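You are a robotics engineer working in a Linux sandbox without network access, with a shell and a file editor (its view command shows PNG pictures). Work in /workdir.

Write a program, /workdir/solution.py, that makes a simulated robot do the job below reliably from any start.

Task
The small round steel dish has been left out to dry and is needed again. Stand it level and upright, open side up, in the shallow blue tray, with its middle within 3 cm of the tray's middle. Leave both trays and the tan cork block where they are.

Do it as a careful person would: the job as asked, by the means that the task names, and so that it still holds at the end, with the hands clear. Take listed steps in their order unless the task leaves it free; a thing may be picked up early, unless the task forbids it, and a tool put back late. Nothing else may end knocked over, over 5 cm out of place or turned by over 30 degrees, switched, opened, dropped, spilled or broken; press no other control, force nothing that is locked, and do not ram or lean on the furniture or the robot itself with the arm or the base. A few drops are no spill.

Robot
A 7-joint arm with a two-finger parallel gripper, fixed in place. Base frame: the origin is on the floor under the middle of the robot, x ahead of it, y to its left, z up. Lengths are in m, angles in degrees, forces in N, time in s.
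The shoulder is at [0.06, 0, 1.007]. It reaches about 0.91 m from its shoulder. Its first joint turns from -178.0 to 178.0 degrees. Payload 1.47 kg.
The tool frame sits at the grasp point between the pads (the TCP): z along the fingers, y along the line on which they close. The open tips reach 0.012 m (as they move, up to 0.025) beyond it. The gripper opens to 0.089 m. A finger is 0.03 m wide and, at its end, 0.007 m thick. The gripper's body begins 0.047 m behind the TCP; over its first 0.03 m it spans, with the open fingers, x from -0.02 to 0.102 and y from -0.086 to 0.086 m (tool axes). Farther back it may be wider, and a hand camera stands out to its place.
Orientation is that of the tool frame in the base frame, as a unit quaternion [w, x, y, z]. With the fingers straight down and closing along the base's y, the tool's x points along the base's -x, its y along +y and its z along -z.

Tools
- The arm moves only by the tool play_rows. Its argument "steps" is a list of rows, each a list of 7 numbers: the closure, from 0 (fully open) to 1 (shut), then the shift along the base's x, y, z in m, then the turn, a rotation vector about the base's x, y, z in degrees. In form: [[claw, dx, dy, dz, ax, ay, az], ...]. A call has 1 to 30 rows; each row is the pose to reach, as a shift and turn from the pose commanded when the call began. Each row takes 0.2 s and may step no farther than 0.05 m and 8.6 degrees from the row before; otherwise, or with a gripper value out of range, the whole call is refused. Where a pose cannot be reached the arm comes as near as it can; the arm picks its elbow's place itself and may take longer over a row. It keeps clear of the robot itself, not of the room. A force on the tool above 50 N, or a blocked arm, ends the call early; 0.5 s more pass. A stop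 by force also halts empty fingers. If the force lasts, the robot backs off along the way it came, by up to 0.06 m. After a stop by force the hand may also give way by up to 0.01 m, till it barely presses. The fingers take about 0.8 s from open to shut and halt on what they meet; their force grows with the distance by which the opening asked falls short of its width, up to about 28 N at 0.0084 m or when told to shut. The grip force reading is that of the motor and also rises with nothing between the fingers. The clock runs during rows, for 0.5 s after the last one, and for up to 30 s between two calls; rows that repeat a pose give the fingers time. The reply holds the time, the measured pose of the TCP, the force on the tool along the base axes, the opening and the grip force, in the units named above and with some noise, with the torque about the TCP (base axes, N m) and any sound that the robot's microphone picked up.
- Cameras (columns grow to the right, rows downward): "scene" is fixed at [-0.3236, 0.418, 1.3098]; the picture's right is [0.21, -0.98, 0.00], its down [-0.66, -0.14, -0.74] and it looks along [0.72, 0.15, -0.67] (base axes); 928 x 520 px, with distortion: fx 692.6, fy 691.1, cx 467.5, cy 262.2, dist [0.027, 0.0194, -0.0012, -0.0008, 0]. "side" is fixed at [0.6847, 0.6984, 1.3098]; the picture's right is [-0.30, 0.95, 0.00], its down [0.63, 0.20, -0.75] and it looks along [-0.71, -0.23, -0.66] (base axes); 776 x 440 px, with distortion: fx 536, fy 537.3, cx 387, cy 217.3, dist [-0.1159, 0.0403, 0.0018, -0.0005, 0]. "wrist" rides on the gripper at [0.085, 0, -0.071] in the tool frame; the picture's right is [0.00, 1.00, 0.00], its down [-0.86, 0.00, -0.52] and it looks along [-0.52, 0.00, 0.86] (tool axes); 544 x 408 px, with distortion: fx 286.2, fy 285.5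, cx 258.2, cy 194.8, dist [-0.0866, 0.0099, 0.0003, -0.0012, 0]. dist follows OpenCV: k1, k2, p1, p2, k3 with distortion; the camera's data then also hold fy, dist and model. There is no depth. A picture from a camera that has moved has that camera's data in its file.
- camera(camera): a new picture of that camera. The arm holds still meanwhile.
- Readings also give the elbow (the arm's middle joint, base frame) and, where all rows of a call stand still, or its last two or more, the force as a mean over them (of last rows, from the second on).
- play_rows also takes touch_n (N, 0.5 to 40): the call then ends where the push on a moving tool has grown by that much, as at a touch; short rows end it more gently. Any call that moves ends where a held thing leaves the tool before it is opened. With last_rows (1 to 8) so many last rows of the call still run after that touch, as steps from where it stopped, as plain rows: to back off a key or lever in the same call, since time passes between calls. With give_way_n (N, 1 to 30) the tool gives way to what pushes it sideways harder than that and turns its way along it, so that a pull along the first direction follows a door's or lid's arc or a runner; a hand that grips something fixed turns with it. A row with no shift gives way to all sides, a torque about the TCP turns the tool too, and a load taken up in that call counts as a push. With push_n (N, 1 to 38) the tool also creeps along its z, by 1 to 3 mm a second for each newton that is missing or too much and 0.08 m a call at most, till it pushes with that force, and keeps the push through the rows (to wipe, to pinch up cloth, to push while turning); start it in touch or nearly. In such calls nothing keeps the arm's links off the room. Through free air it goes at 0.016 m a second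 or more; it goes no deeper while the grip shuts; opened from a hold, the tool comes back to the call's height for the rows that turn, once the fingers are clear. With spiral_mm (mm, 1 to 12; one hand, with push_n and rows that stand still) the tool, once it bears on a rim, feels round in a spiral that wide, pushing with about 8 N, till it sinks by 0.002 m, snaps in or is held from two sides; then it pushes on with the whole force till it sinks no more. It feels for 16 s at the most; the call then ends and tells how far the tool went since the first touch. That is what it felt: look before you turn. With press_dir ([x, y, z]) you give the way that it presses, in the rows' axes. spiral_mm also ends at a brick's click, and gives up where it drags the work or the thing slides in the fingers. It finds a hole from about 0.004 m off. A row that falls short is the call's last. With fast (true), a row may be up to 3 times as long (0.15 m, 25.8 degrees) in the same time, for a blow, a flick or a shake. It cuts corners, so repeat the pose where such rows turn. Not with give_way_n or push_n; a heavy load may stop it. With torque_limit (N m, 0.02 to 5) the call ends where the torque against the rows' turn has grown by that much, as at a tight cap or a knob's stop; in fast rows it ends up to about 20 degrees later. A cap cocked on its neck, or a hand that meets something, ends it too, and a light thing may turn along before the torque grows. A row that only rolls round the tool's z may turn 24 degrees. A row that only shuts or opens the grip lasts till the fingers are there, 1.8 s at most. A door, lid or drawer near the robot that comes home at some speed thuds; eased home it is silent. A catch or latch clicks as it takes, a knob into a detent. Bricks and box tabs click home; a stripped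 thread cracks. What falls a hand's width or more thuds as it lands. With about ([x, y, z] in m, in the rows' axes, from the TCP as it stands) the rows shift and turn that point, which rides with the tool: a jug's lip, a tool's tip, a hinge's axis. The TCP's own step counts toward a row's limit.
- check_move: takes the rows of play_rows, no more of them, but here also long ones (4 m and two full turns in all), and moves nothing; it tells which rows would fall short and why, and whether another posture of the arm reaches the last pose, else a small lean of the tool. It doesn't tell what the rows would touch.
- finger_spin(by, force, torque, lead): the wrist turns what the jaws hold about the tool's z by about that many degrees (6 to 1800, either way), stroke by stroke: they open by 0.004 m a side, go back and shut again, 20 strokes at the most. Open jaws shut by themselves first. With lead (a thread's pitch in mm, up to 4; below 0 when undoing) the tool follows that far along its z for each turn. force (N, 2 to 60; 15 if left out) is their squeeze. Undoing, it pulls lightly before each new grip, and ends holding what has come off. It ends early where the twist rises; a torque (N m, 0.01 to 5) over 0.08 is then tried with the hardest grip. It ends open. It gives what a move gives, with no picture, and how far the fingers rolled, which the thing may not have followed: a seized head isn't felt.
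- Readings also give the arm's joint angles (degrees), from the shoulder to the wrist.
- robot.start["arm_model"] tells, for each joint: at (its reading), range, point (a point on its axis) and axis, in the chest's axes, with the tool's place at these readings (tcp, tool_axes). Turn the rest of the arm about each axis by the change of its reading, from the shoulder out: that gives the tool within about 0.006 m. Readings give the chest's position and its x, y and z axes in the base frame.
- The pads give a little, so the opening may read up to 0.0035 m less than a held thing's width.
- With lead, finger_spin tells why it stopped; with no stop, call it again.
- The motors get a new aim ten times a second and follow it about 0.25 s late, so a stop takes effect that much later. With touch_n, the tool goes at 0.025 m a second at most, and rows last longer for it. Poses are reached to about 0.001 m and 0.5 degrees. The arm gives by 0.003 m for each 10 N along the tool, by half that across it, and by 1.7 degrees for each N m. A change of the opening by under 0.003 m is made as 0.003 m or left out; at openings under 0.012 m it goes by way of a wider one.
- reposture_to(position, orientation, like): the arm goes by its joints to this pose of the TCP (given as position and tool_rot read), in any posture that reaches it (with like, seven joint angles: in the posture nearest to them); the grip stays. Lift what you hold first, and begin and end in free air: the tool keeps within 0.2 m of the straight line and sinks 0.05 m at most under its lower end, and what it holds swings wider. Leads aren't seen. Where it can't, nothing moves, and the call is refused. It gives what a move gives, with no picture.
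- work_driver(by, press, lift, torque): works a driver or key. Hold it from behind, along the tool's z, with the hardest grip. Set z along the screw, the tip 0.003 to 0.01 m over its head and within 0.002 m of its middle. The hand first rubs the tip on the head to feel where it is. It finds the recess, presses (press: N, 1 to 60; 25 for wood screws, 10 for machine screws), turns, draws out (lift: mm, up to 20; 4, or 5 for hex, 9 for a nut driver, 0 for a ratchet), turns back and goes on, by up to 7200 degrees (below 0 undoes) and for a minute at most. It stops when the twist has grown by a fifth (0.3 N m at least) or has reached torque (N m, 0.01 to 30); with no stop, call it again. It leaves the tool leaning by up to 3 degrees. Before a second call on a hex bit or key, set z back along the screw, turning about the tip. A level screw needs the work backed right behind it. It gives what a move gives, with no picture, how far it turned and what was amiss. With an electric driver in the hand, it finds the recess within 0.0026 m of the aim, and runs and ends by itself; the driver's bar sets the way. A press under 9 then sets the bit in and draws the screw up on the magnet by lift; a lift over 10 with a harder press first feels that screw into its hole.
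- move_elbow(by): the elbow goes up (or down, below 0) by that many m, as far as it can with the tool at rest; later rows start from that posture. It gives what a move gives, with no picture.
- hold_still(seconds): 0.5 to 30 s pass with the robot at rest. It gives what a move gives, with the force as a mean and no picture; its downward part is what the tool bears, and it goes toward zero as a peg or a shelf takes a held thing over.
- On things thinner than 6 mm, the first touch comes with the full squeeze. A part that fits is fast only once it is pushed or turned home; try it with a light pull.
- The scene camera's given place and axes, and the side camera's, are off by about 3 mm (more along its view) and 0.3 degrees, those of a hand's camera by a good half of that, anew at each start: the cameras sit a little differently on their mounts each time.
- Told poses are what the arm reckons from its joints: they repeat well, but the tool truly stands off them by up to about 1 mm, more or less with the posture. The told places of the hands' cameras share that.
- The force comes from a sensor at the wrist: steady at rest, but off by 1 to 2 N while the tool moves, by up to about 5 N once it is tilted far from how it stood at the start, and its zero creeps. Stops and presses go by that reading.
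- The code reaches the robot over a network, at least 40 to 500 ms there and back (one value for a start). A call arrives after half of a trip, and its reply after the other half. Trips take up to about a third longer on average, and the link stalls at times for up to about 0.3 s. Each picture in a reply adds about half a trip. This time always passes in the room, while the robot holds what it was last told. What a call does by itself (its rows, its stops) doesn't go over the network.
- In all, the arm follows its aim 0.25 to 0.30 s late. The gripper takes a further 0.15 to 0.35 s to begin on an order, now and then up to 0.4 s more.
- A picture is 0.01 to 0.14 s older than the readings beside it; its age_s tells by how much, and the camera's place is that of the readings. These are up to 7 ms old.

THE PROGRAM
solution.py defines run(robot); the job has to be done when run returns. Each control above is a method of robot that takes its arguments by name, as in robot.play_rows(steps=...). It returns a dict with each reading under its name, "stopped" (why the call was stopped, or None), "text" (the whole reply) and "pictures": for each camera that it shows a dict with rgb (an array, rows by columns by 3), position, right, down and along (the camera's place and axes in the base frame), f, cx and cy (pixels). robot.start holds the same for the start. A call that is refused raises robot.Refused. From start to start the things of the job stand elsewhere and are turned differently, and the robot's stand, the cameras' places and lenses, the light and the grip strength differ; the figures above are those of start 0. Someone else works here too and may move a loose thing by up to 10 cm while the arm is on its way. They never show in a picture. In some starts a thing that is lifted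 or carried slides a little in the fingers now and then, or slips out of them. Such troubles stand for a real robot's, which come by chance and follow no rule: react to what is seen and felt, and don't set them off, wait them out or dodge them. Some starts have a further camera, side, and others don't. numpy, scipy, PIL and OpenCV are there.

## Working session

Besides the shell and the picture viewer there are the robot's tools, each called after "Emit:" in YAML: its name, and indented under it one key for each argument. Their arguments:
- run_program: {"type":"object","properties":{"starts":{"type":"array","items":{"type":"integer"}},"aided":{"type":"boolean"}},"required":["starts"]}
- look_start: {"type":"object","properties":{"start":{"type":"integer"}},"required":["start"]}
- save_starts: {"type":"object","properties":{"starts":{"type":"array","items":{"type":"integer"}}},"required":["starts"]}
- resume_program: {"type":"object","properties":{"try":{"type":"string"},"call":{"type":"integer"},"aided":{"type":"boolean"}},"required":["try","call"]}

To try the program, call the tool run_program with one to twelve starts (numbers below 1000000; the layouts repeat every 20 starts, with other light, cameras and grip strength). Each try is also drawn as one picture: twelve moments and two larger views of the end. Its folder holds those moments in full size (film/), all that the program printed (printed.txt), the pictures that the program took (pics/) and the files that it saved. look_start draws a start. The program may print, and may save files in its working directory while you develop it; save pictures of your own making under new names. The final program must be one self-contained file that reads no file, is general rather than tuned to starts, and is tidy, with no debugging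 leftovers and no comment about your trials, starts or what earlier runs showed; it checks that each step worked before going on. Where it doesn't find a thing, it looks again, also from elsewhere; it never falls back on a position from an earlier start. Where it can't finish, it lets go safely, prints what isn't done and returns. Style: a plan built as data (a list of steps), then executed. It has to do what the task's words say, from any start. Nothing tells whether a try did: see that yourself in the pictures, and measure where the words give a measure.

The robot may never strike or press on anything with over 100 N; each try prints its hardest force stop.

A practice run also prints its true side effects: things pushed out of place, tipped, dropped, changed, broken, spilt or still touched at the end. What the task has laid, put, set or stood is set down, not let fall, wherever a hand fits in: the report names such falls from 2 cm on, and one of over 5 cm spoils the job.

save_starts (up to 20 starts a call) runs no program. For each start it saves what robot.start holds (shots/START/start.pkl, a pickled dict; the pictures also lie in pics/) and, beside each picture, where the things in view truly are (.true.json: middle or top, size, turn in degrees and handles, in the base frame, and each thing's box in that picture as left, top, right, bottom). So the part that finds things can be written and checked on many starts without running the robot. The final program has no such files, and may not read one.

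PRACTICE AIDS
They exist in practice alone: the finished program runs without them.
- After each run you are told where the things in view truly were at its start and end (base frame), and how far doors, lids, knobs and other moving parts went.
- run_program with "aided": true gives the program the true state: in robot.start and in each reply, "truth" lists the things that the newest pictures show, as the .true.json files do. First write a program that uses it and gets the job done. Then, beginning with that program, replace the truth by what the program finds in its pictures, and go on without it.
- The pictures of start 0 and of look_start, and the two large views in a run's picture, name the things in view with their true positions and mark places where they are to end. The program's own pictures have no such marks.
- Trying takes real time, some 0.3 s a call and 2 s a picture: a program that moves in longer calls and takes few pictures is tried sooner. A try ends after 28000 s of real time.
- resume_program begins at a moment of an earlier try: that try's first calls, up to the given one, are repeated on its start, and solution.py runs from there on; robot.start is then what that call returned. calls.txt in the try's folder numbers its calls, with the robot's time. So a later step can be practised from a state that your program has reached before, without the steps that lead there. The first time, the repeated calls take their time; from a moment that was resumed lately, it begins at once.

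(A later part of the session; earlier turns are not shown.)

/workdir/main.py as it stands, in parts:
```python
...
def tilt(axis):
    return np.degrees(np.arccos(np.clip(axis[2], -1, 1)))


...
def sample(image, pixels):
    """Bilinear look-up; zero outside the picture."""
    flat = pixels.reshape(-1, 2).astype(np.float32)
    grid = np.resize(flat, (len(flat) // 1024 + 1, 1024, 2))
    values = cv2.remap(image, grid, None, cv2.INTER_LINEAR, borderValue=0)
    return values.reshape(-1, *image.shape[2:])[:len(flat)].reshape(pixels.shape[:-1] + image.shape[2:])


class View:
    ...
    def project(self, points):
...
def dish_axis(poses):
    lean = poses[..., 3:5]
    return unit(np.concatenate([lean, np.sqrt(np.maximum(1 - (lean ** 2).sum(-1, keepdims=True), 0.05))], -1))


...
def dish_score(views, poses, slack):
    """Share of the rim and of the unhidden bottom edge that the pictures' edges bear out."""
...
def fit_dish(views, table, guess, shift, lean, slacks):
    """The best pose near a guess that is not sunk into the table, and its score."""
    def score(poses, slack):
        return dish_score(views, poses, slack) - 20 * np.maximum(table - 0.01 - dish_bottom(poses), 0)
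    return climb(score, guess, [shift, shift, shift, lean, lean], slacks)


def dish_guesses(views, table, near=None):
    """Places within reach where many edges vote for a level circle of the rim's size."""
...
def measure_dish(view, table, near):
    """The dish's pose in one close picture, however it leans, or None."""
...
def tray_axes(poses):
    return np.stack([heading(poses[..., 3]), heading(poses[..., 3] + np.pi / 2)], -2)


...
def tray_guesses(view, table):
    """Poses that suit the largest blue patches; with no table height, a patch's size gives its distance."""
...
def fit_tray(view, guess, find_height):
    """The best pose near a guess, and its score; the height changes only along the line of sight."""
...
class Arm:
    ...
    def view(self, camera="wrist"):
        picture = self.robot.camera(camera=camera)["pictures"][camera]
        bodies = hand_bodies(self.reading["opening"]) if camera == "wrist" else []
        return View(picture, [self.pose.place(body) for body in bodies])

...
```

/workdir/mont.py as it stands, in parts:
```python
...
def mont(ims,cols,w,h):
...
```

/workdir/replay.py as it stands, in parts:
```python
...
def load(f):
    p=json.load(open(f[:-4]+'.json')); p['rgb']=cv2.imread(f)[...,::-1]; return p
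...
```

```bash
cd /workdir && sed -n 290,395p main.py; grep -v 'find the blue\|clear the hand' runs/007_start24/out.txt | cut -c1-200 | head -60
```

```text
def fit_tray(view, guess, find_height):
    """The best pose near a guess, and its score; the height changes only along the line of sight."""
    basis = np.eye(4)
    basis[2, :3] = unit(guess[:3] - view.origin) * find_height
    steps = np.zeros(4)
    for spread, slacks in (([0.008, 0.008, 0.03, 0.07], (0.008, 0.004)), ([0.002, 0.002, 0.005, 0.02], (0.002,))):
        steps, score = climb(lambda trial, slack: tray_score(view, guess + trial @ basis, slack),
                             steps, spread, slacks)
    return guess + steps @ basis, score


def find_tray(views, table=None, last=None):
    """The blue tray's pose, or None. Telling its height as well takes a sight of all four sides."""
    fits = [fit_tray(view, guess, table is None) for view in views
            for guess in [*tray_guesses(view, table), last] if guess is not None]
    poses = [pose for pose, score in fits if score > (TRAY_WHOLE if table is None else TRAY_SEEN)]
    return max(poses, key=lambda pose: sum(tray_score(view, pose[None], 0.004)[0] for view in views), default=None)


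def beyond_tray_wall(tray, points):
    """How far points lie outside the tray's walls, seen from above; negative inside."""
    return (np.abs((points - tray[:3]) @ tray_axes(tray).T) - TRAY_HALF).max(-1)


# ---------------------------------------------------------------- the hand

class Pose(namedtuple("Pose", "position rotation")):
    """A pose of the tool."""

    def place(self, points):
        return self.position + self.rotation.apply(points)

    def back(self, distance):
        return Pose(self.place([0, 0, -distance]), self.rotation)

    def raised(self, height):
        return Pose(self.position + height * UP, self.rotation)


def tool_rotation(axis, inward, lean, pitch=0.0):
    """Fingers against `axis` and closing along `inward`; their tips lean inward and pitch toward the camera."""
    x = unit(np.cross(axis, inward))
    upright = Rotation.from_matrix(np.array([x, np.cross(x, axis), -axis]).T)
    return upright * Rotation.from_euler("XY", [-lean, pitch], degrees=True)


def hand_bodies(opening):
    """Corners of the fingers and their links, in the tool frame."""
    gap, tip = opening / 2, FINGER_REACH - 0.013 * (opening / FULL_OPENING) ** 2
    finger = [(gap - 0.001, tip + 0.001), (gap + 0.009, tip + 0.001), (gap - 0.001, -0.03), (gap + 0.018, -0.015)]
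    link = [(gap, tip - 0.04), (gap + 0.018, tip - 0.04), (0.0, -0.047),
            (0.058 + 0.6 * gap, -0.05), (0.045 + 0.6 * gap, -0.038)]
    return [[(x, side * y, z) for x in (-0.016, 0.016) for y, z in outline]
            for side in (-1, 1) for outline in (finger, link)]


def hand_is_clear(pose, tray):
    """Whether the hand's body stays above low things, and the outer finger off the table and the tray's wall."""
    body = pose.place([(x, y, -0.047) for x in (-0.02, 0.102) for y in (-0.07, 0.07)])
    finger = pose.place([(x, -STRADDLE / 2 - y, FINGER_REACH) for x in (-0.015, 0.015) for y in (0.0, 0.01)])
    if body[:, 2].min() < tray[2] + 0.035 or finger[:, 2].min() < tray[2] + 0.002:
        return False
    beyond = beyond_tray_wall(tray, finger)
    return finger[:, 2].min() > tray[2] + TRAY_HEIGHT + 0.005 or beyond.max() < -0.005 or beyond.min() > 0.004


class Arm:
    """The robot, moved by poses in the base frame."""

    def __init__(self, robot):
        self.robot = robot
        self.reading = robot.start
        self.aim = self.pose
        self.claw = 0.0
        self.cameras = list(robot.start["pictures"])

    @property
    def pose(self):
        w, x, y, z = self.reading["tool_rot"]
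        return Pose(np.array(self.reading["position"], float), Rotation.from_quat([x, y, z, w]))

    @property
    def holding(self):
        return self.claw == 1.0 and HELD_OPENING[0] < self.reading["opening"] < HELD_OPENING[1]

    def way_to(self, goal):
        turn = (goal.rotation * self.aim.rotation.inv()).as_rotvec(degrees=True)
        return np.r_[goal.position - self.aim.position, turn]

    def reaches(self, *goals):
        reply = self.robot.check_move(steps=[[self.claw, *self.way_to(goal).tolist()] for goal in goals])
        return "would fall short" not in reply

    def play(self, way, shares, **options):
        """Go these shares of a shift and turn; tells why the robot stopped early, if it did."""
        self.reading = self.robot.play_rows(steps=[[self.claw, *(way * s).tolist()] for s in shares], **options)
        self.aim = self.pose if self.reading["stopped"] else Pose(
            self.aim.position + way[:3], Rotation.from_rotvec(way[3:], degrees=True) * self.aim.rotation)
        return self.reading["stopped"]

    def move(self, goal, speed=0.2):
        """Go through free air, starting and ending gently."""
        way = self.way_to(goal)
        rows = int(1.5 * max(np.linalg.norm(way[:3]) / (0.2 * speed), np.linalg.norm(way[3:]) / 8)) + 1
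        legs = rows // 30 + 1
        time = np.linspace(0, 1, rows // legs + 2)[1:]
[ready the arm] t=2.6 open=0.0887 q=[ -2  -9   0 124   0  65 -90] tray=None dish=None true=[0.644, 0.389, 0.742],3
[find the dish] t=25.5 open=0.0887 q=[ 20  35  17  88 -13  50 -82] tray=[0.4229 0.5724 0.699  2.5126] dish=(([0.6425, 0.3894, 0.7427]), 3.0) true=[0.644, 0.389, 0.742],3
[line up with its wall] t=29.9 open=0.0249 q=[ 23  39  15  89 -17  45 -78] tray=[0.4229 0.5724 0.699  2.5126] dish=(([0.6423, 0.3894, 0.7425]), 3.7) true=[0.644, 0.389, 0.742],3
[straddle the wall] t=34.1 open=0.0249 q=[ 25  47  13  87 -20  41 -77] tray=[0.4229 0.5724 0.699  2.5126] dish=(([0.6423, 0.3894, 0.7425]), 3.7) true=[0.644, 0.389, 0.742],3
[pinch the wall] t=35.9 open=0.0065 q=[ 25  47  13  87 -20  41 -77] tray=[0.4229 0.5724 0.699  2.5126] dish=(([0.6423, 0.3894, 0.7425]), 3.7) true=[0.644, 0.389, 0.742],3
[lift the dish] t=37.6 open=0.0065 q=[ 24  45  13  87 -19  43 -77] tray=[0.4229 0.5724 0.699  2.5126] dish=(([0.6401, 0.3903, 0.7618]), 3.0) true=[0.642, 0.39, 0.761],3
FAULT drop at [0.601  0.4232]
Could not carry it over the tray: injected.
[find the dish] t=57.6 open=0.0887 q=[ 21  31  21  95 -14  49 -82] tray=[0.4229 0.5723 0.6987 2.5158] dish=(([0.594 , 0.4229, 0.7321]), 27.9) true=[0.596, 0.423, 0.731],27
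[line up with its wall] t=63.9 open=0.0253 q=[ 39  38  11  95 -46  48 -71] tray=[0.4229 0.5723 0.6987 2.5158] dish=(([0.5945, 0.4227, 0.7308]), 27.3) true=[0.596, 0.423, 0.731],27
[straddle the wall] t=68.2 open=0.0253 q=[ 37  46   9  91 -48  44 -71] tray=[0.4229 0.5723 0.6987 2.5158] dish=(([0.5945, 0.4227, 0.7308]), 27.3) true=[0.596, 0.423, 0.731],27
[pinch the wall] t=69.9 open=0.0061 q=[ 37  46   9  91 -48  44 -71] tray=[0.4229 0.5723 0.6987 2.5158] dish=(([0.5945, 0.4227, 0.7308]), 27.3) true=[0.596, 0.423, 0.731],27
[lift the dish] t=72.5 open=0.0061 q=[ 36  41  10  92 -45  48 -74] tray=[0.4229 0.5723 0.6987 2.5158] dish=(([0.594 , 0.4224, 0.7755]), 27.8) true=[0.595, 0.423, 0.776],28
FAULT drop at [0.4937 0.5211]
Could not carry it over the tray: injected.
Not done: the dish is not known to stand level in the middle of the blue tray.
```

```bash
cd /workdir && ls runs/007_start21 runs/007_start21/pics | head -60; for s in 20 22 23 25; do echo == $s; grep 'Could\|FAULT\|find the dish\|stands' runs/007_start$s/out.txt | sed 's/tray=.*dish=/dish=/' | cut -c1-200; done; cat replay.py mont.py data.py
```

```text
runs/007_start21:
calls.txt
film
film.png
out.txt
pics
printed.txt
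solution.py

runs/007_start21/pics:
000_scene.json
000_scene.png
000_side.json
000_side.png
000_wrist.json
000_wrist.png
001_scene.json
001_scene.png
002_wrist.json
002_wrist.png
005_wrist.json
005_wrist.png
006_scene.json
006_scene.png
007_wrist.json
007_wrist.png
011_wrist.json
011_wrist.png
016_wrist.json
016_wrist.png
019_wrist.json
019_wrist.png
022_wrist.json
022_wrist.png
024_wrist.json
024_wrist.png
035_scene.json
035_scene.png
036_wrist.json
036_wrist.png
040_wrist.json
040_wrist.png
041_scene.json
041_scene.png
042_wrist.json
042_wrist.png
045_wrist.json
045_wrist.png
051_wrist.json
051_wrist.png
056_scene.json
056_scene.png
057_wrist.json
057_wrist.png
060_wrist.json
060_wrist.png
061_scene.json
061_scene.png
062_wrist.json
062_wrist.png
== 20
[find the dish] t=6.5 open=0.0889 q=[ 70  25   1  98   0  48 -90] dish=(([0.2811, 0.6302, 0.7421]), 3.5) true=[0.28, 0.63, 0.742],3
FAULT drop at [0.2403 0.6304]
Could not carry it over the tray: injected.
[find the dish] t=36.9 open=0.0889 q=[ 73  22   2 102   0  47 -90] dish=(([0.24  , 0.6293, 0.7396]), 5.9) true=[0.239, 0.629, 0.74],5
FAULT drop at [0.1621 0.5493]
Could not carry it over the tray: injected.
[find the dish] t=67.6 open=0.0889 q=[ 74  10   7 122  -2  40 -89] dish=(([0.1532, 0.5629, 0.7342]), 26.2) true=[0.152, 0.562, 0.732],26
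The dish stands in the blue tray, 1 mm from its middle, level within 1 degrees.
== 22
[find the dish] t=11.3 open=0.0888 q=[ 81  35 -12  84   8  55 -95] dish=(([0.2829, 0.6808, 0.7406]), 4.4) true=[0.28, 0.68, 0.742],3
FAULT drop at [0.2621 0.6698]
Could not carry it over the tray: injected.
[find the dish] t=57.2 open=0.0888 q=[ 83  32 -13  92   9  49 -96] dish=(([0.2697, 0.6628, 0.7332]), 25.2) true=[0.268, 0.663, 0.732],25
FAULT drop at [0.1571 0.6649]
Could not carry it over the tray: injected.
[find the dish] t=105.0 open=0.0888 q=[ 93  29 -13  97   8  47 -95] dish=(([0.1631, 0.6682, 0.7296]), 30.3) true=[0.16, 0.667, 0.732],31
The dish stands in the blue tray, 1 mm from its middle, level within 2 degrees.
== 23
[find the dish] t=8.9 open=0.0887 q=[ 59  14 -28 116  10  44 -97] dish=(([0.5728, 0.3181, 0.7393]), 2.8) true=[0.573, 0.319, 0.742],3
FAULT drop at [0.5391 0.3431]
Could not carry it over the tray: injected.
[find the dish] t=42.5 open=0.0883 q=[ 64  11 -27 121   8  41 -96] dish=(([0.5289, 0.3495, 0.7298]), 31.3) true=[0.529, 0.35, 0.732],30
FAULT drop at [0.3803 0.5375]
Could not carry it over the tray: injected.
[find the dish] t=78.4 open=0.0887 q=[ 67  14  -6 115   3  43 -92] dish=(([0.3578, 0.5327, 0.7272]), 24.6) true=[0.357, 0.533, 0.73],22
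The dish stands in the blue tray, 1 mm from its middle, level within 2 degrees.
== 25
[find the dish] t=9.2 open=0.0887 q=[ 44  28 -24  95  14  52 -99] dish=(([0.6783, 0.2841, 0.7433]), 4.2) true=[0.679, 0.283, 0.742],3
FAULT drop at [0.6198 0.3212]
Could not carry it over the tray: injected.
[find the dish] t=45.6 open=0.0887 q=[ 53  22 -25 110  13  43 -99] dish=(([0.6071, 0.3192, 0.7191]), 0.4) true=[0.608, 0.318, 0.716],0
FAULT drop at [0.3788 0.4997]
Could not carry it over the tray: injected.
[find the dish] t=82.2 open=0.0887 q=[ 83  14 -26 120   9  41 -96] dish=(([0.374 , 0.4986, 0.7314]), 23.3) true=[0.373, 0.498, 0.731],24
The dish stands in the blue tray, 1 mm from its middle, level within 1 degrees.
from solution import *
import json,glob,re
np.set_printoptions(precision=1,suppress=True,linewidth=200)
def load(f):
    p=json.load(open(f[:-4]+'.json')); p['rgb']=cv2.imread(f)[...,::-1]; return p
def mount(d):
    p=load(d+'/pics/000_wrist.png'); A=np.array([p['right'],p['down'],p['along']])
    return np.diag([-1.,1,-1])@A.T
def view(f,opening=0.0064):
    p=load(f)
    if 'wrist' not in f: return View(p),None
    A=np.array([p['right'],p['down'],p['along']]); R=Rotation.from_matrix(A.T@mount(f.split('/pics')[0]).T)
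    tool=Pose(np.array(p['position'])-R.apply([0.085,0,-0.071]),R)
    return View(p,[tool.place(b) for b in hand_bodies(opening)]),tool
if __name__=='__main__':
    d='runs/006_start10/pics/'; true=np.array([0.34,0.565,0.7])
    for n in (11,34,43,52,61,68):
        vs=[view(d+f'{n+i:03d}_{c}.png',0.089 if n==11 else 0.0064)[0] for i,c in enumerate(('scene','wrist','side'))]
        t=find_tray(vs,0.7); print(n,(t[:3]-true)*1000,tray_scores(vs,t[None],0.003).T*100,[(lambda q:None if q is None else (q[:3]-true)*1000)(find_tray([v],0.7)) for v in vs])
    for n in (42,44,60,62,69):
        v,tool=view(d+f'{n:03d}_wrist.png'); p=measure_dish(v,0.7,np.r_[true+[0,0,.034],0,0])
        print(n,tool.position*1000,(p[:3]-true)*1000,tilt(dish_axis(p)),dish_bottom(p),dish_score([v],p[None],0.0006))
import cv2,numpy as np,sys
def mont(ims,cols,w,h):
    rows=(len(ims)+cols-1)//cols
    out=np.zeros((rows*h,cols*w,3),np.uint8)
    for i,im in enumerate(ims):
        s=min(w/im.shape[1],h/im.shape[0])
        r=cv2.resize(im,(int(im.shape[1]*s),int(im.shape[0]*s)),interpolation=cv2.INTER_AREA if s<1 else cv2.INTER_CUBIC)
        out[i//cols*h:i//cols*h+r.shape[0],i%cols*w:i%cols*w+r.shape[1]]=r
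    return out
import pickle,glob,json,numpy as np
from scipy.spatial.transform import Rotation
def hand(r):
    w,x,y,z=r['tool_rot']; R=Rotation.from_quat([x,y,z,w]); p=np.array(r['position']); o=r['opening']/2
    tip=0.025-0.013*(r['opening']/0.089)**2
    out=[]
    for s in (-1,1):
        a=[[x,s*y,z] for x in(-0.016,0.016) for y,z in((o-0.001,tip+0.001),(o+0.009,tip+0.001),(o-0.001,-0.03),(o+0.018,-0.015))]
        b=[[x,s*y,z] for x in(-0.016,0.016) for y,z in((o,tip-0.04),(o+0.018,tip-0.04),(0.0,-0.047),(0.058+0.6*o,-0.05),(0.045+0.6*o,-0.038))]
        out+= [p+R.apply(a),p+R.apply(b)]
    return out
def logs(pat='runs/004_start*'):
    for d in sorted(glob.glob(pat)):
        for tag,pics,T,r in pickle.load(open(d+'/log.pkl','rb')):
            yield d,tag,pics,T,r
```

```bash
cd /workdir && grep 'Could\|FAULT\|find the\|stands' runs/007_start24/out.txt | cut -c1-200 | tail -22; python -c "
from mont import *
d='runs/007_start21/pics/'
ims=[cv2.imread(d+f) for f in ['041_scene.png','042_wrist.png','045_wrist.png','051_wrist.png','062_wrist.png']]
import glob
print(sorted(glob.glob(d+'*wrist.png'))[:20])
ims.append(cv2.imread(sorted(glob.glob(d+'*wrist.png'))[15]))
cv2.imwrite('v/a.png',mont(ims,3,620,420))
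"
```

```text
[find the blue tray] t=178.6 open=0.0887 q=[ 21  31  47  96 -28  56 -71] tray=[0.4229 0.5723 0.6987 2.5158] dish=(([0.594 , 0.4224, 0.7755]), 27.8) true=[0.484, 0.526, 0.733],27
Could not find the blue tray: the blue tray was not found.
[find the blue tray] t=209.6 open=0.0887 q=[ 18  33  52  96 -32  58 -68] tray=[0.4229 0.5723 0.6987 2.5158] dish=(([0.594 , 0.4224, 0.7755]), 27.8) true=[0.484, 0.526, 0.733],27
Could not find the blue tray: the blue tray was not found.
[find the blue tray] t=240.2 open=0.0887 q=[ 15  35  56  96 -35  59 -66] tray=[0.4229 0.5723 0.6987 2.5158] dish=(([0.594 , 0.4224, 0.7755]), 27.8) true=[0.484, 0.526, 0.733],27
Could not find the blue tray: the blue tray was not found.
[find the blue tray] t=270.9 open=0.0887 q=[ 14  36  57  95 -36  59 -66] tray=[0.4229 0.5723 0.6987 2.5158] dish=(([0.594 , 0.4224, 0.7755]), 27.8) true=[0.484, 0.526, 0.733],27
Could not find the blue tray: the blue tray was not found.
[find the blue tray] t=302.4 open=0.0887 q=[ 15  36  56  95 -35  59 -67] tray=[0.4229 0.5723 0.6987 2.5158] dish=(([0.594 , 0.4224, 0.7755]), 27.8) true=[0.484, 0.526, 0.733],27
Could not find the blue tray: the blue tray was not found.
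[find the blue tray] t=333.8 open=0.0887 q=[ 15  36  56  95 -35  59 -67] tray=[0.4229 0.5723 0.6987 2.5158] dish=(([0.594 , 0.4224, 0.7755]), 27.8) true=[0.484, 0.526, 0.733],27
Could not find the blue tray: the blue tray was not found.
[find the blue tray] t=365.8 open=0.0887 q=[ 15  36  56  95 -35  59 -66] tray=[0.4229 0.5723 0.6987 2.5158] dish=(([0.594 , 0.4224, 0.7755]), 27.8) true=[0.484, 0.526, 0.733],27
Could not find the blue tray: the blue tray was not found.
[find the blue tray] t=396.8 open=0.0887 q=[ 15  36  56  95 -36  59 -66] tray=[0.4229 0.5723 0.6987 2.5158] dish=(([0.594 , 0.4224, 0.7755]), 27.8) true=[0.484, 0.526, 0.733],27
Could not find the blue tray: the blue tray was not found.
[find the blue tray] t=428.1 open=0.0887 q=[ 15  35  56  96 -35  59 -67] tray=[0.4229 0.5723 0.6987 2.5158] dish=(([0.594 , 0.4224, 0.7755]), 27.8) true=[0.484, 0.526, 0.733],27
Could not find the blue tray: the blue tray was not found.
[find the blue tray] t=459.1 open=0.0887 q=[ 15  36  56  95 -36  59 -66] tray=[0.4229 0.5723 0.6987 2.5158] dish=(([0.594 , 0.4224, 0.7755]), 27.8) true=[0.484, 0.526, 0.733],27
Could not find the blue tray: the blue tray was not found.
[find the blue tray] t=490.5 open=0.0887 q=[ 15  36  56  96 -35  59 -66] tray=[0.4229 0.5723 0.6987 2.5158] dish=(([0.594 , 0.4224, 0.7755]), 27.8) true=[0.484, 0.526, 0.733],27
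Could not find the blue tray: the blue tray was not found.
['runs/007_start21/pics/000_wrist.png', 'runs/007_start21/pics/002_wrist.png', 'runs/007_start21/pics/005_wrist.png', 'runs/007_start21/pics/007_wrist.png', 'runs/007_start21/pics/011_wrist.png', 'runs/007_start21/pics/016_wrist.png', 'runs/007_start21/pics/019_wrist.png', 'runs/007_start21/pics/022_wrist.png', 'runs/007_start21/pics/024_wrist.png', 'runs/007_start21/pics/036_wrist.png', 'runs/007_start21/pics/040_wrist.png', 'runs/007_start21/pics/042_wrist.png', 'runs/007_start21/pics/045_wrist.png', 'runs/007_start21/pics/051_wrist.png', 'runs/007_start21/pics/057_wrist.png', 'runs/007_start21/pics/060_wrist.png', 'runs/007_start21/pics/062_wrist.png', 'runs/007_start21/pics/065_wrist.png', 'runs/007_start21/pics/072_wrist.png', 'runs/007_start21/pics/075_wrist.png']
```

View /workdir/v/a.png

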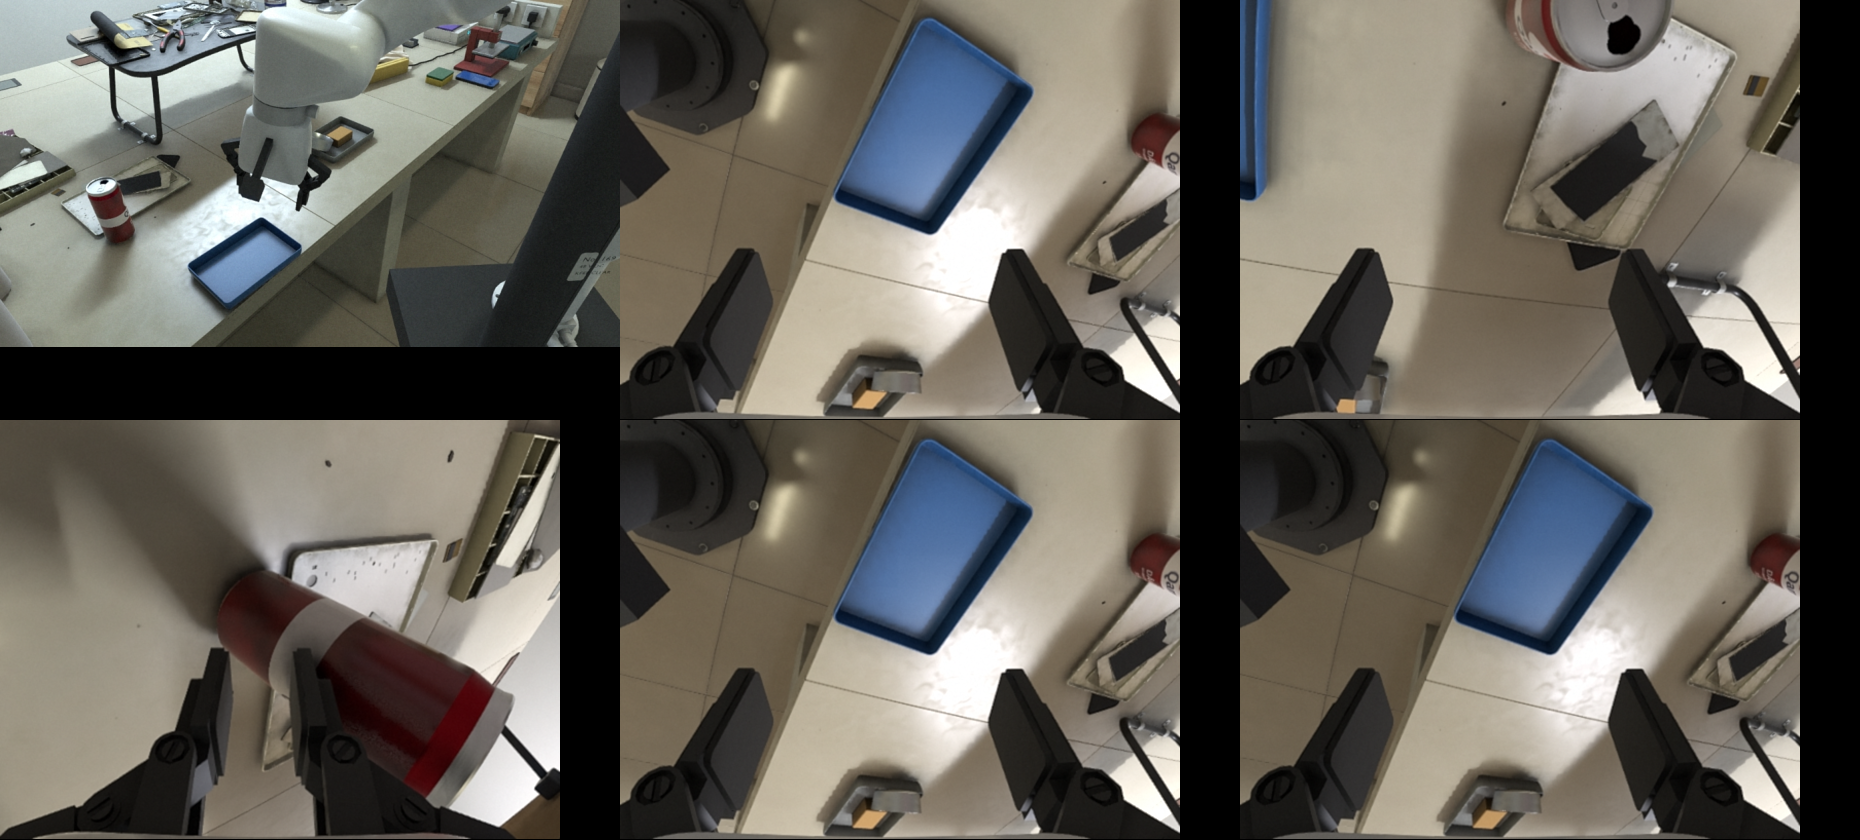

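```bash
cd /workdir && cp main.py solution.py && python - <<'E'
from replay import *
from mont import mont
d='runs/007_start21/pics/'
for n,g in ((45,[0.3411,0.7908,0.75]),(65,[0.406,0.68,0.75])):
    v,tool=view(d+f'{n:03d}_wrist.png',0.089)
    p=measure_dish(v,0.7,np.r_[g,0,0]); print(n,p*1000,tilt(dish_axis(p)),dish_score([v],p[None],0.0006)*100)
vs=[view(d+'041_scene.png')[0],view(d+'042_wrist.png',0.089)[0]]
for g in dish_guesses(vs,0.7):
    p,s=fit_dish(vs,0.7,g,0.005,0.08,(0.004,0.003)); print(p*1000,s,[dish_score([v],p[None],0.003)[0] for v in vs])
d='runs/007_start24/pics/'
fs=sorted(glob.glob(d+'*.png')); print([f[-13:-4] for f in fs[:60]])
E
```

```text
45 [ 336.2  786.7  752.  -301.3 -255.3] 23.263966829384437 [66.1]
65 [413.9 685.3 759.5 647.4 687.3] 70.77514602606894 [73.8]
[ 73.5 310.1 737.9 163.  -54.4] 0.3076478757045937 [np.float64(0.06978395722488465), np.float64(0.5455117941843027)]
[ 293.7  363.6  732.1 -233.8 -155. ] 0.4061656707451848 [np.float64(0.3727368910367012), np.float64(0.43959445045366835)]
[396.8 655.6 782.4 203.6 -44. ] 0.43817280945240095 [np.float64(0.33543659685116445), np.float64(0.5409090220536374)]
[ 161.5  506.4  748.8 -458.8   61.5] 0.4366040801258349 [np.float64(0.42856207816214714), np.float64(0.44464608208952267)]
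[445.7 694.1 749.4  91.9  90.9] 0.4450805243514605 [np.float64(0.4244095526243186), np.float64(0.46575149607860244)]
[404.  688.3 773.6 128.4 208.1] 0.46168213976997813 [np.float64(0.3396528774334515), np.float64(0.5837114021065047)]
[ 223.9  304.7  729.4 -147.6  121.5] 0.2845313544093168 [np.float64(0.20104999998747286), np.float64(0.3680127088311608)]
[438.  690.3 753.7  98.  119.2] 0.4611980767966627 [np.float64(0.42990585900621997), np.float64(0.4924902945871054)]
['000_scene', '/000_side', '000_wrist', '002_scene', '003_wrist', '006_scene', '007_wrist', '010_scene', '011_wrist', '014_scene', '015_wrist', '019_scene', '020_wrist', '023_wrist', '024_scene', '025_wrist', '028_wrist', '033_wrist', '037_wrist', '039_wrist', '041_wrist', '052_scene', '053_wrist', '056_wrist', '057_scene', '058_wrist', '061_wrist', '067_wrist', '071_wrist', '073_wrist', '076_wrist', '087_scene', '088_wrist', '091_wrist', '094_scene', '095_wrist', '098_wrist', '102_scene', '103_wrist', '106_wrist', '110_scene', '111_wrist', '114_wrist', '118_scene', '119_wrist', '122_wrist', '123_scene', '124_wrist', '127_wrist', '130_scene', '131_wrist', '134_wrist', '137_scene', '138_wrist', '141_wrist', '145_scene', '146_wrist', '149_wrist', '153_scene', '154_wrist']
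```

```bash
cd /workdir && python - <<'E'
from replay import *
from mont import mont
d='runs/007_start24/pics/'
fs=['002_scene','003_wrist','006_scene','007_wrist','010_scene','011_wrist','014_scene','015_wrist','019_scene','020_wrist','023_wrist','091_wrist']
for f in fs:
    v,tool=view(d+f+'.png',0.089)
    fits=[fit_tray(v,g,True) for g in tray_guesses(v,None)]
    print(f,[(p*1000,round(s,2)) for p,s in fits])
cv2.imwrite('v/a.png',mont([cv2.imread(d+f+'.png') for f in fs],4,480,330))
E
python - <<'E'
import json,glob,numpy as np
for s in range(20):
    T={}
    for f in glob.glob(f'/workdir/shots/{s}/pics/*.true.json'):
        j=json.load(open(f)); j=j if isinstance(j,list) else j.get('things',j)
        for t in j: T[t['name']]=t
    def pol(n):
        k=[k for k in T if n in k]
        if not k: return None
        c=T[k[0]].get('centre') or T[k[0]].get('top'); return round(float(np.hypot(c[0]-0.06,c[1])),2),round(float(np.degrees(np.arctan2(c[1],c[0]-0.06))))
    print(s,'blue',pol('blue'),'dish',pol('alcohol'),'can',pol('can'), list(T) if s==0 else '')
E
```

```text
002_scene [(array([ 436.7,  568.7,  685.3, 2513.7]), 0.62)]
003_wrist []
006_scene [(array([ 436.4,  568.8,  685.6, 2514.4]), 0.62)]
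007_wrist []
010_scene [(array([ 436.7,  568.8,  685.3, 2513.3]), 0.63)]
011_wrist []
014_scene [(array([ 436.5,  568.9,  685.6, 2513.6]), 0.62)]
015_wrist []
019_scene [(array([ 435.8,  569.2,  686.1, 2515.1]), 0.64)]
020_wrist [(array([ 426.3,  575.9,  693.7, 2509.3]), 0.75)]
023_wrist [(array([ 422.9,  572.4,  699. , 2512.6]), 0.85)]
091_wrist [(array([ 423. ,  572. ,  698.8, 2520.1]), 0.65)]
0 blue (0.63, 84) dish (0.67, 71) can None ['steel alcohol dish', 'board tray', 'cork sanding block', 'grey scrap tray', 'blue board tray']
1 blue (0.51, 71) dish (0.67, 29) can (0.8, 71) 
2 blue (0.58, 87) dish (0.71, 72) can None 
3 blue None dish (0.6, 32) can None 
4 blue (0.68, 57) dish (0.7, 34) can None 
5 blue None dish (0.68, 25) can None 
6 blue (0.51, 61) dish (0.66, 29) can (0.8, 71) 
7 blue None dish (0.67, 29) can None 
8 blue (0.6, 97) dish (0.69, 80) can None 
9 blue (0.55, 93) dish (0.71, 72) can (0.83, 112) 
10 blue None dish (0.65, 33) can None 
11 blue (0.59, 92) dish (0.65, 75) can None 
12 blue (0.62, 92) dish (0.67, 71) can None 
13 blue (0.54, 93) dish (0.7, 76) can None 
14 blue (0.48, 62) dish (0.62, 27) can (0.76, 72) 
15 blue (0.53, 89) dish (0.71, 72) can None 
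16 blue None dish (0.74, 81) can None 
17 blue None dish (0.71, 72) can None 
18 blue (0.49, 88) dish (0.71, 72) can None 
19 blue None dish (0.63, 23) can None 
```

View /workdir/v/a.png

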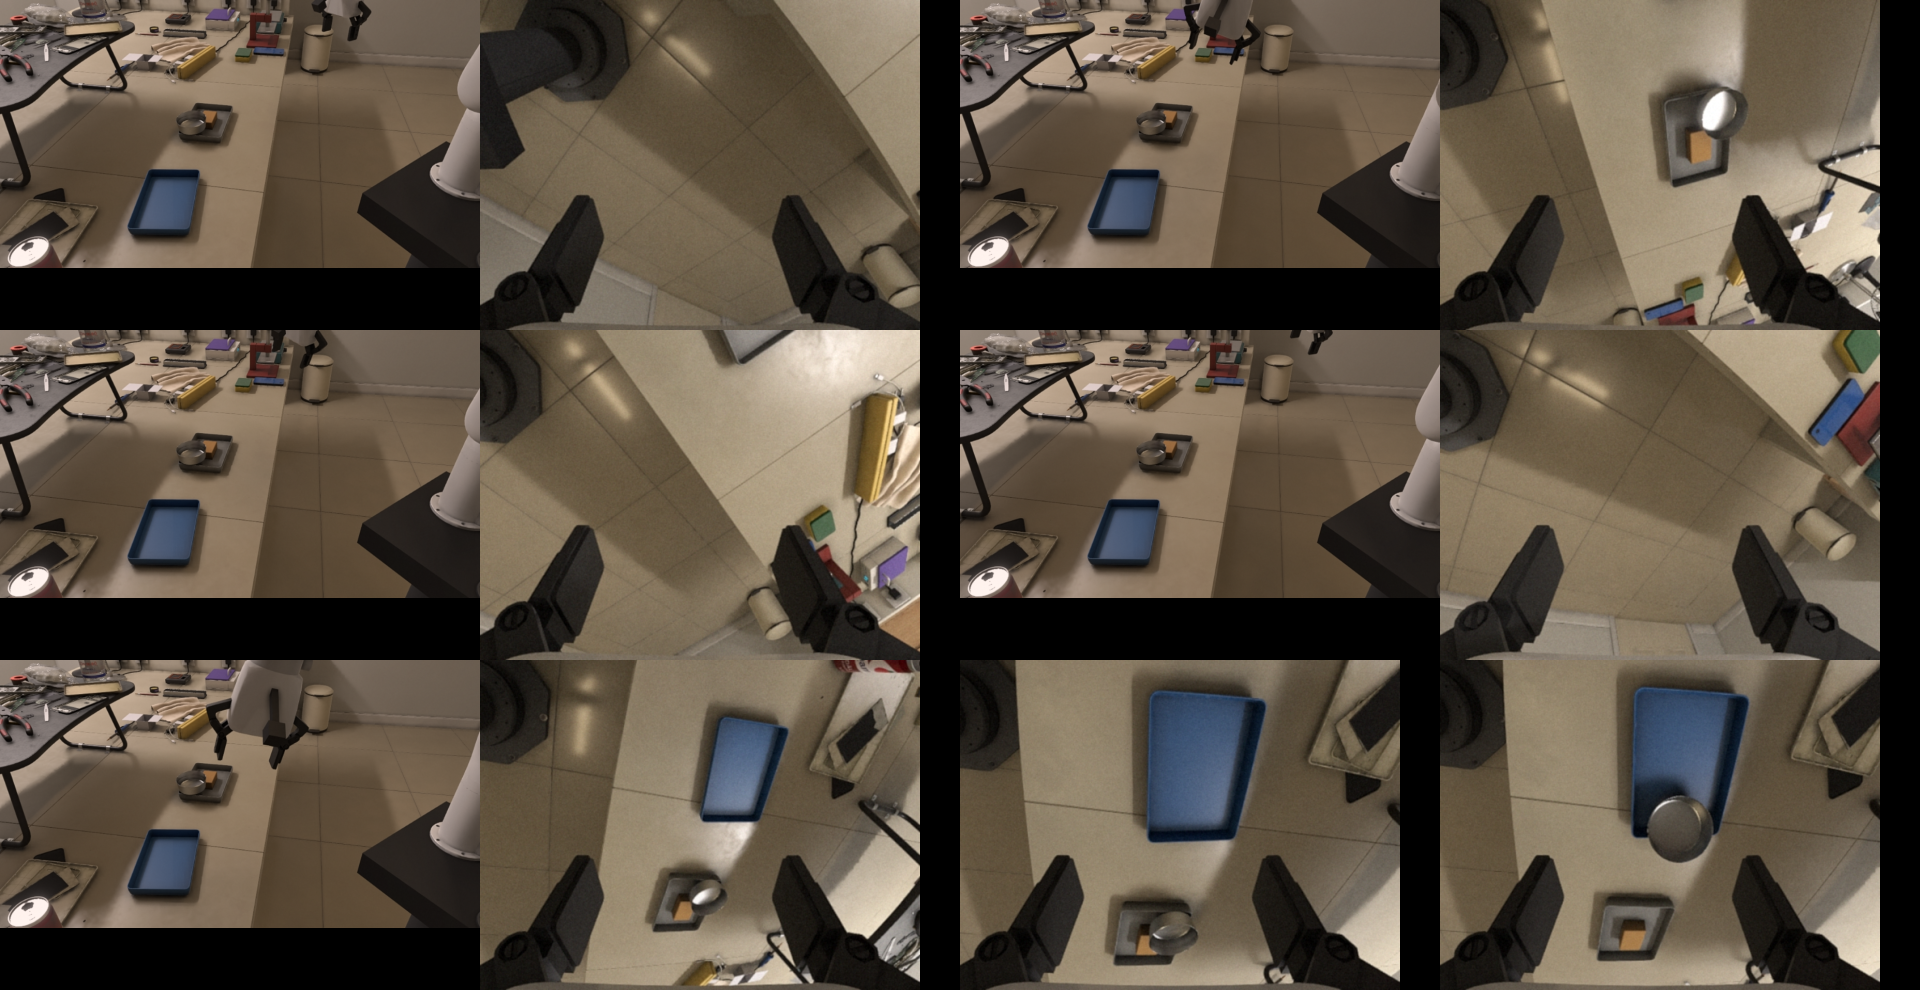

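Emit:
save_starts:
  starts: [40,41,42,43,44,45,46,47,48,49,50,51,52,53,54,55,56,57,58,59]

```text
shots/40: start.pkl, pics/000_scene.true.json, pics/000_wrist.true.json, pics/000_side.true.json
shots/41: start.pkl, pics/000_scene.true.json, pics/000_wrist.true.json, pics/000_side.true.json
shots/42: start.pkl, pics/000_scene.true.json, pics/000_wrist.true.json, pics/000_side.true.json
shots/43: start.pkl, pics/000_scene.true.json, pics/000_wrist.true.json, pics/000_side.true.json
shots/44: start.pkl, pics/000_scene.true.json, pics/000_wrist.true.json, pics/000_side.true.json
shots/45: start.pkl, pics/000_scene.true.json, pics/000_wrist.true.json, pics/000_side.true.json
shots/46: start.pkl, pics/000_scene.true.json, pics/000_wrist.true.json, pics/000_side.true.json
shots/47: start.pkl, pics/000_scene.true.json, pics/000_wrist.true.json, pics/000_side.true.json
shots/48: start.pkl, pics/000_scene.true.json, pics/000_wrist.true.json, pics/000_side.true.json
shots/49: start.pkl, pics/000_scene.true.json, pics/000_wrist.true.json, pics/000_side.true.json
shots/50: start.pkl, pics/000_scene.true.json, pics/000_wrist.true.json, pics/000_side.true.json
shots/51: start.pkl, pics/000_scene.true.json, pics/000_wrist.true.json, pics/000_side.true.json
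shots/52: start.pkl, pics/000_scene.true.json, pics/000_wrist.true.json, pics/000_side.true.json
shots/53: start.pkl, pics/000_scene.true.json, pics/000_wrist.true.json, pics/000_side.true.json
shots/54: start.pkl, pics/000_scene.true.json, pics/000_wrist.true.json, pics/000_side.true.json
shots/55: start.pkl, pics/000_scene.true.json, pics/000_wrist.true.json, pics/000_side.true.json
shots/56: start.pkl, pics/000_scene.true.json, pics/000_wrist.true.json, pics/000_side.true.json
shots/57: start.pkl, pics/000_scene.true.json, pics/000_wrist.true.json, pics/000_side.true.json
shots/58: start.pkl, pics/000_scene.true.json, pics/000_wrist.true.json, pics/000_side.true.json
shots/59: start.pkl, pics/000_scene.true.json, pics/000_wrist.true.json, pics/000_side.true.json
```

Emit:
save_starts:
  starts: [60,61,62,63,64,65,66,67,68,69,70,71,72,73,74,75,76,77,78,79]

```text
shots/60: start.pkl, pics/000_scene.true.json, pics/000_wrist.true.json, pics/000_side.true.json
shots/61: start.pkl, pics/000_scene.true.json, pics/000_wrist.true.json, pics/000_side.true.json
shots/62: start.pkl, pics/000_scene.true.json, pics/000_wrist.true.json, pics/000_side.true.json
shots/63: start.pkl, pics/000_scene.true.json, pics/000_wrist.true.json, pics/000_side.true.json
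shots/64: start.pkl, pics/000_scene.true.json, pics/000_wrist.true.json, pics/000_side.true.json
shots/65: start.pkl, pics/000_scene.true.json, pics/000_wrist.true.json, pics/000_side.true.json
shots/66: start.pkl, pics/000_scene.true.json, pics/000_wrist.true.json, pics/000_side.true.json
shots/67: start.pkl, pics/000_scene.true.json, pics/000_wrist.true.json, pics/000_side.true.json
shots/68: start.pkl, pics/000_scene.true.json, pics/000_wrist.true.json, pics/000_side.true.json
shots/69: start.pkl, pics/000_scene.true.json, pics/000_wrist.true.json, pics/000_side.true.json
shots/70: start.pkl, pics/000_scene.true.json, pics/000_wrist.true.json, pics/000_side.true.json
shots/71: start.pkl, pics/000_scene.true.json, pics/000_wrist.true.json, pics/000_side.true.json
shots/72: start.pkl, pics/000_scene.true.json, pics/000_wrist.true.json, pics/000_side.true.json
shots/73: start.pkl, pics/000_scene.true.json, pics/000_wrist.true.json, pics/000_side.true.json
shots/74: start.pkl, pics/000_scene.true.json, pics/000_wrist.true.json, pics/000_side.true.json
shots/75: start.pkl, pics/000_scene.true.json, pics/000_wrist.true.json, pics/000_side.true.json
shots/76: start.pkl, pics/000_scene.true.json, pics/000_wrist.true.json, pics/000_side.true.json
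shots/77: start.pkl, pics/000_scene.true.json, pics/000_wrist.true.json, pics/000_side.true.json
shots/78: start.pkl, pics/000_scene.true.json, pics/000_wrist.true.json, pics/000_side.true.json
shots/79: start.pkl, pics/000_scene.true.json, pics/000_wrist.true.json, pics/000_side.true.json
```

```bash
cd /workdir && cat t7.py; ls shots shots/0/pics; head -c 700 shots/0/pics/*scene.true.json; nproc
```

```text
from replay import *; import pickle,time,sys
from data import hand
for cams in ('scene','scene,side,wrist'):
    E=[]
    for s in range(20):
        st=pickle.load(open(f'shots/{s}/start.pkl','rb'))
        T=[t for t in json.load(open(f'shots/{s}/pics/000_scene.true.json'))['things'] if t['name']=='board tray'][0]
        vs=[View(p,hand(st) if k=='wrist' else ()) for k,p in st['pictures'].items() if k in cams]
        p=find_tray(vs); E.append(None if p is None else round(np.linalg.norm(p[:3]-T['top']+[0,0,.002])*1000))
    print(cams,E)
for d in sorted(glob.glob('runs/006_*')):
    s=int(d.split('start')[1]); T=[t for t in json.load(open(f'shots/{s}/pics/000_scene.true.json'))['things'] if t['name']=='board tray'][0]
    true=np.array(T['top'])-[0,0,.002]; F=sorted(glob.glob(d+'/pics/*_scene.png'))[2:]; out=[]; table=None
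    for f in F:
        n=int(f[-13:-10]); vs=[view(d+f'/pics/{n+i:03d}_{c}.png',0.089 if n<20 else 0.0064)[0] for i,c in enumerate(('scene','wrist','side'))]
        if table is None: p=find_tray(vs[1:2]); table=p[2]
        elif n<20: continue
        else: p=find_tray(vs,table)
        out.append(f'{((p[:3]-true)*1000).round().astype(int)} {tray_score(vs[1],p[None],0.002)[0]:.2f}')
    print(s,*out[:5])
shots:
0
1
10
11
12
13
14
15
16
17
18
19
2
3
4
40
41
42
43
44
45
46
47
48
49
5
50
51
52
53
54
55
56
57
58
59
6
60
61
62
63
64
65
66
67
68
69
7
70
71
72
73
74
75
76
77
78
79
8
9

shots/0/pics:
000_scene.json
000_scene.png
000_scene.true.json
000_side.json
000_side.png
000_side.true.json
000_wrist.json
000_wrist.png
000_wrist.true.json
{"time_s": 0.0, "things": [{"name": "steel alcohol dish", "centre": [0.28, 0.63, 0.742], "size": [0.088, 0.086, 0.032], "yaw": 0.0, "tilt": 3, "foot_top_z": [0.723, 0.761], "box": [366, 225, 439, 289]}, {"name": "board tray", "top": [0.125, 0.63, 0.702], "size": [0.176, 0.116], "yaw": 114.0}, {"name": "cork sanding block", "centre": [0.348, 0.6, 0.715], "size": [0.07, 0.044, 0.026], "yaw": 0.0, "tilt": 0, "foot_top_z": [0.702, 0.728], "box": [428, 219, 463, 270]}, {"name": "grey scrap tray", "centre": [0.34, 0.6, 0.712], "size": [0.19, 0.13, 0.024], "yaw": 0.0, "tilt": 0, "foot_top_z": [0.7, 0.724], "box": [372, 194, 501, 310]}, {"name": "blue board tray", "centre": [0.125, 0.63, 0.712], "si2
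```

```bash
cd /workdir && python - <<'E'
from replay import *
import pickle
from mont import mont
L={}
for s in range(20):
    J={t['name']:t for t in json.load(open(f'shots/{s}/pics/000_scene.true.json'))['things']}
    for c in ('side','wrist'): J.update({t['name']:t for t in json.load(open(f'shots/{s}/pics/000_{c}.true.json'))['things']})
    L[s]=dict(tray=np.r_[J['board tray']['top'][:2],0.7,np.radians(J['board tray']['yaw'])],dish=np.array(J['steel alcohol dish']['centre']))
pickle.dump(L,open('layouts.pkl','wb'))
ims=[];R=[]
for s in list(range(20))+list(range(40,80)):
    J={t['name']:t for t in json.load(open(f'shots/{s}/pics/000_scene.true.json'))['things']}
    if 'board tray' in J: assert np.allclose(J['board tray']['top'][:2],L[s%20]['tray'][:2],atol=0.002),s
    for c in ('scene','side'):
        f=f'shots/{s}/pics/000_{c}.png'; v,_=view(f); t=L[s%20]['tray']
        g=np.stack(np.meshgrid(np.linspace(-.07,.07,15),np.linspace(-.045,.045,11)),-1).reshape(-1,2)
        pts=t[:3]+g@tray_axes(t)+[0,0,.012]; b=sample(v.blueness,v.project(pts))
        R.append((s,c,np.median(v.blueness),*np.percentile(b,[10,50,90])))
R.sort(key=lambda r:r[2])
for r in R[:12]+R[-8:]: print(r[0],r[1],np.round(np.array(r[2:])*100))
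print()
R.sort(key=lambda r:r[4])
for r in R[:16]: print(r[0],r[1],np.round(np.array(r[2:])*100))
R.sort(key=lambda r:r[2])
cv2.imwrite('v/a.png',mont([cv2.imread(f'shots/{r[0]}/pics/000_{r[1]}.png') for r in R[:6]+R[-6:]],4,480,275))
E
```

```text
77 side [-24.  27.  29.  30.]
18 scene [-19.  24.  28.  30.]
2 side [-18.  15.  17.  19.]
68 scene [-17.  20.  23.  26.]
76 side [-17.  32.  36.  37.]
15 scene [-17.  22.  26.  28.]
7 scene [-16.  35.  36.  37.]
68 side [-16.  34.  36.  37.]
76 scene [-16.  30.  31.  32.]
77 scene [-16.  26.  28.  31.]
49 scene [-16.  21.  26.  29.]
2 scene [-16.  33.  34.  36.]
10 side [-5. 17. 18. 21.]
3 side [-5. 30. 32. 33.]
78 side [-5. 40. 44. 45.]
6 side [-4. 42. 46. 47.]
79 side [-4. 43. 44. 45.]
50 scene [-3. 44. 45. 46.]
61 scene [-2. 43. 45. 46.]
51 scene [-2. 42. 46. 47.]

2 side [-18.  15.  17.  19.]
10 side [-5. 17. 18. 21.]
42 side [-14.  19.  21.  23.]
5 side [-15.  20.  22.  23.]
59 side [-9. 21. 23. 26.]
68 scene [-17.  20.  23.  26.]
44 side [-12.  21.  23.  26.]
75 side [-10.  21.  24.  26.]
58 side [-14.  21.  25.  27.]
15 scene [-17.  22.  26.  28.]
49 scene [-16.  21.  26.  29.]
43 side [-10.  25.  27.  29.]
46 scene [-13.  26.  27.  29.]
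18 scene [-19.  24.  28.  30.]
77 scene [-16.  26.  28.  31.]
77 side [-24.  27.  29.  30.]
```

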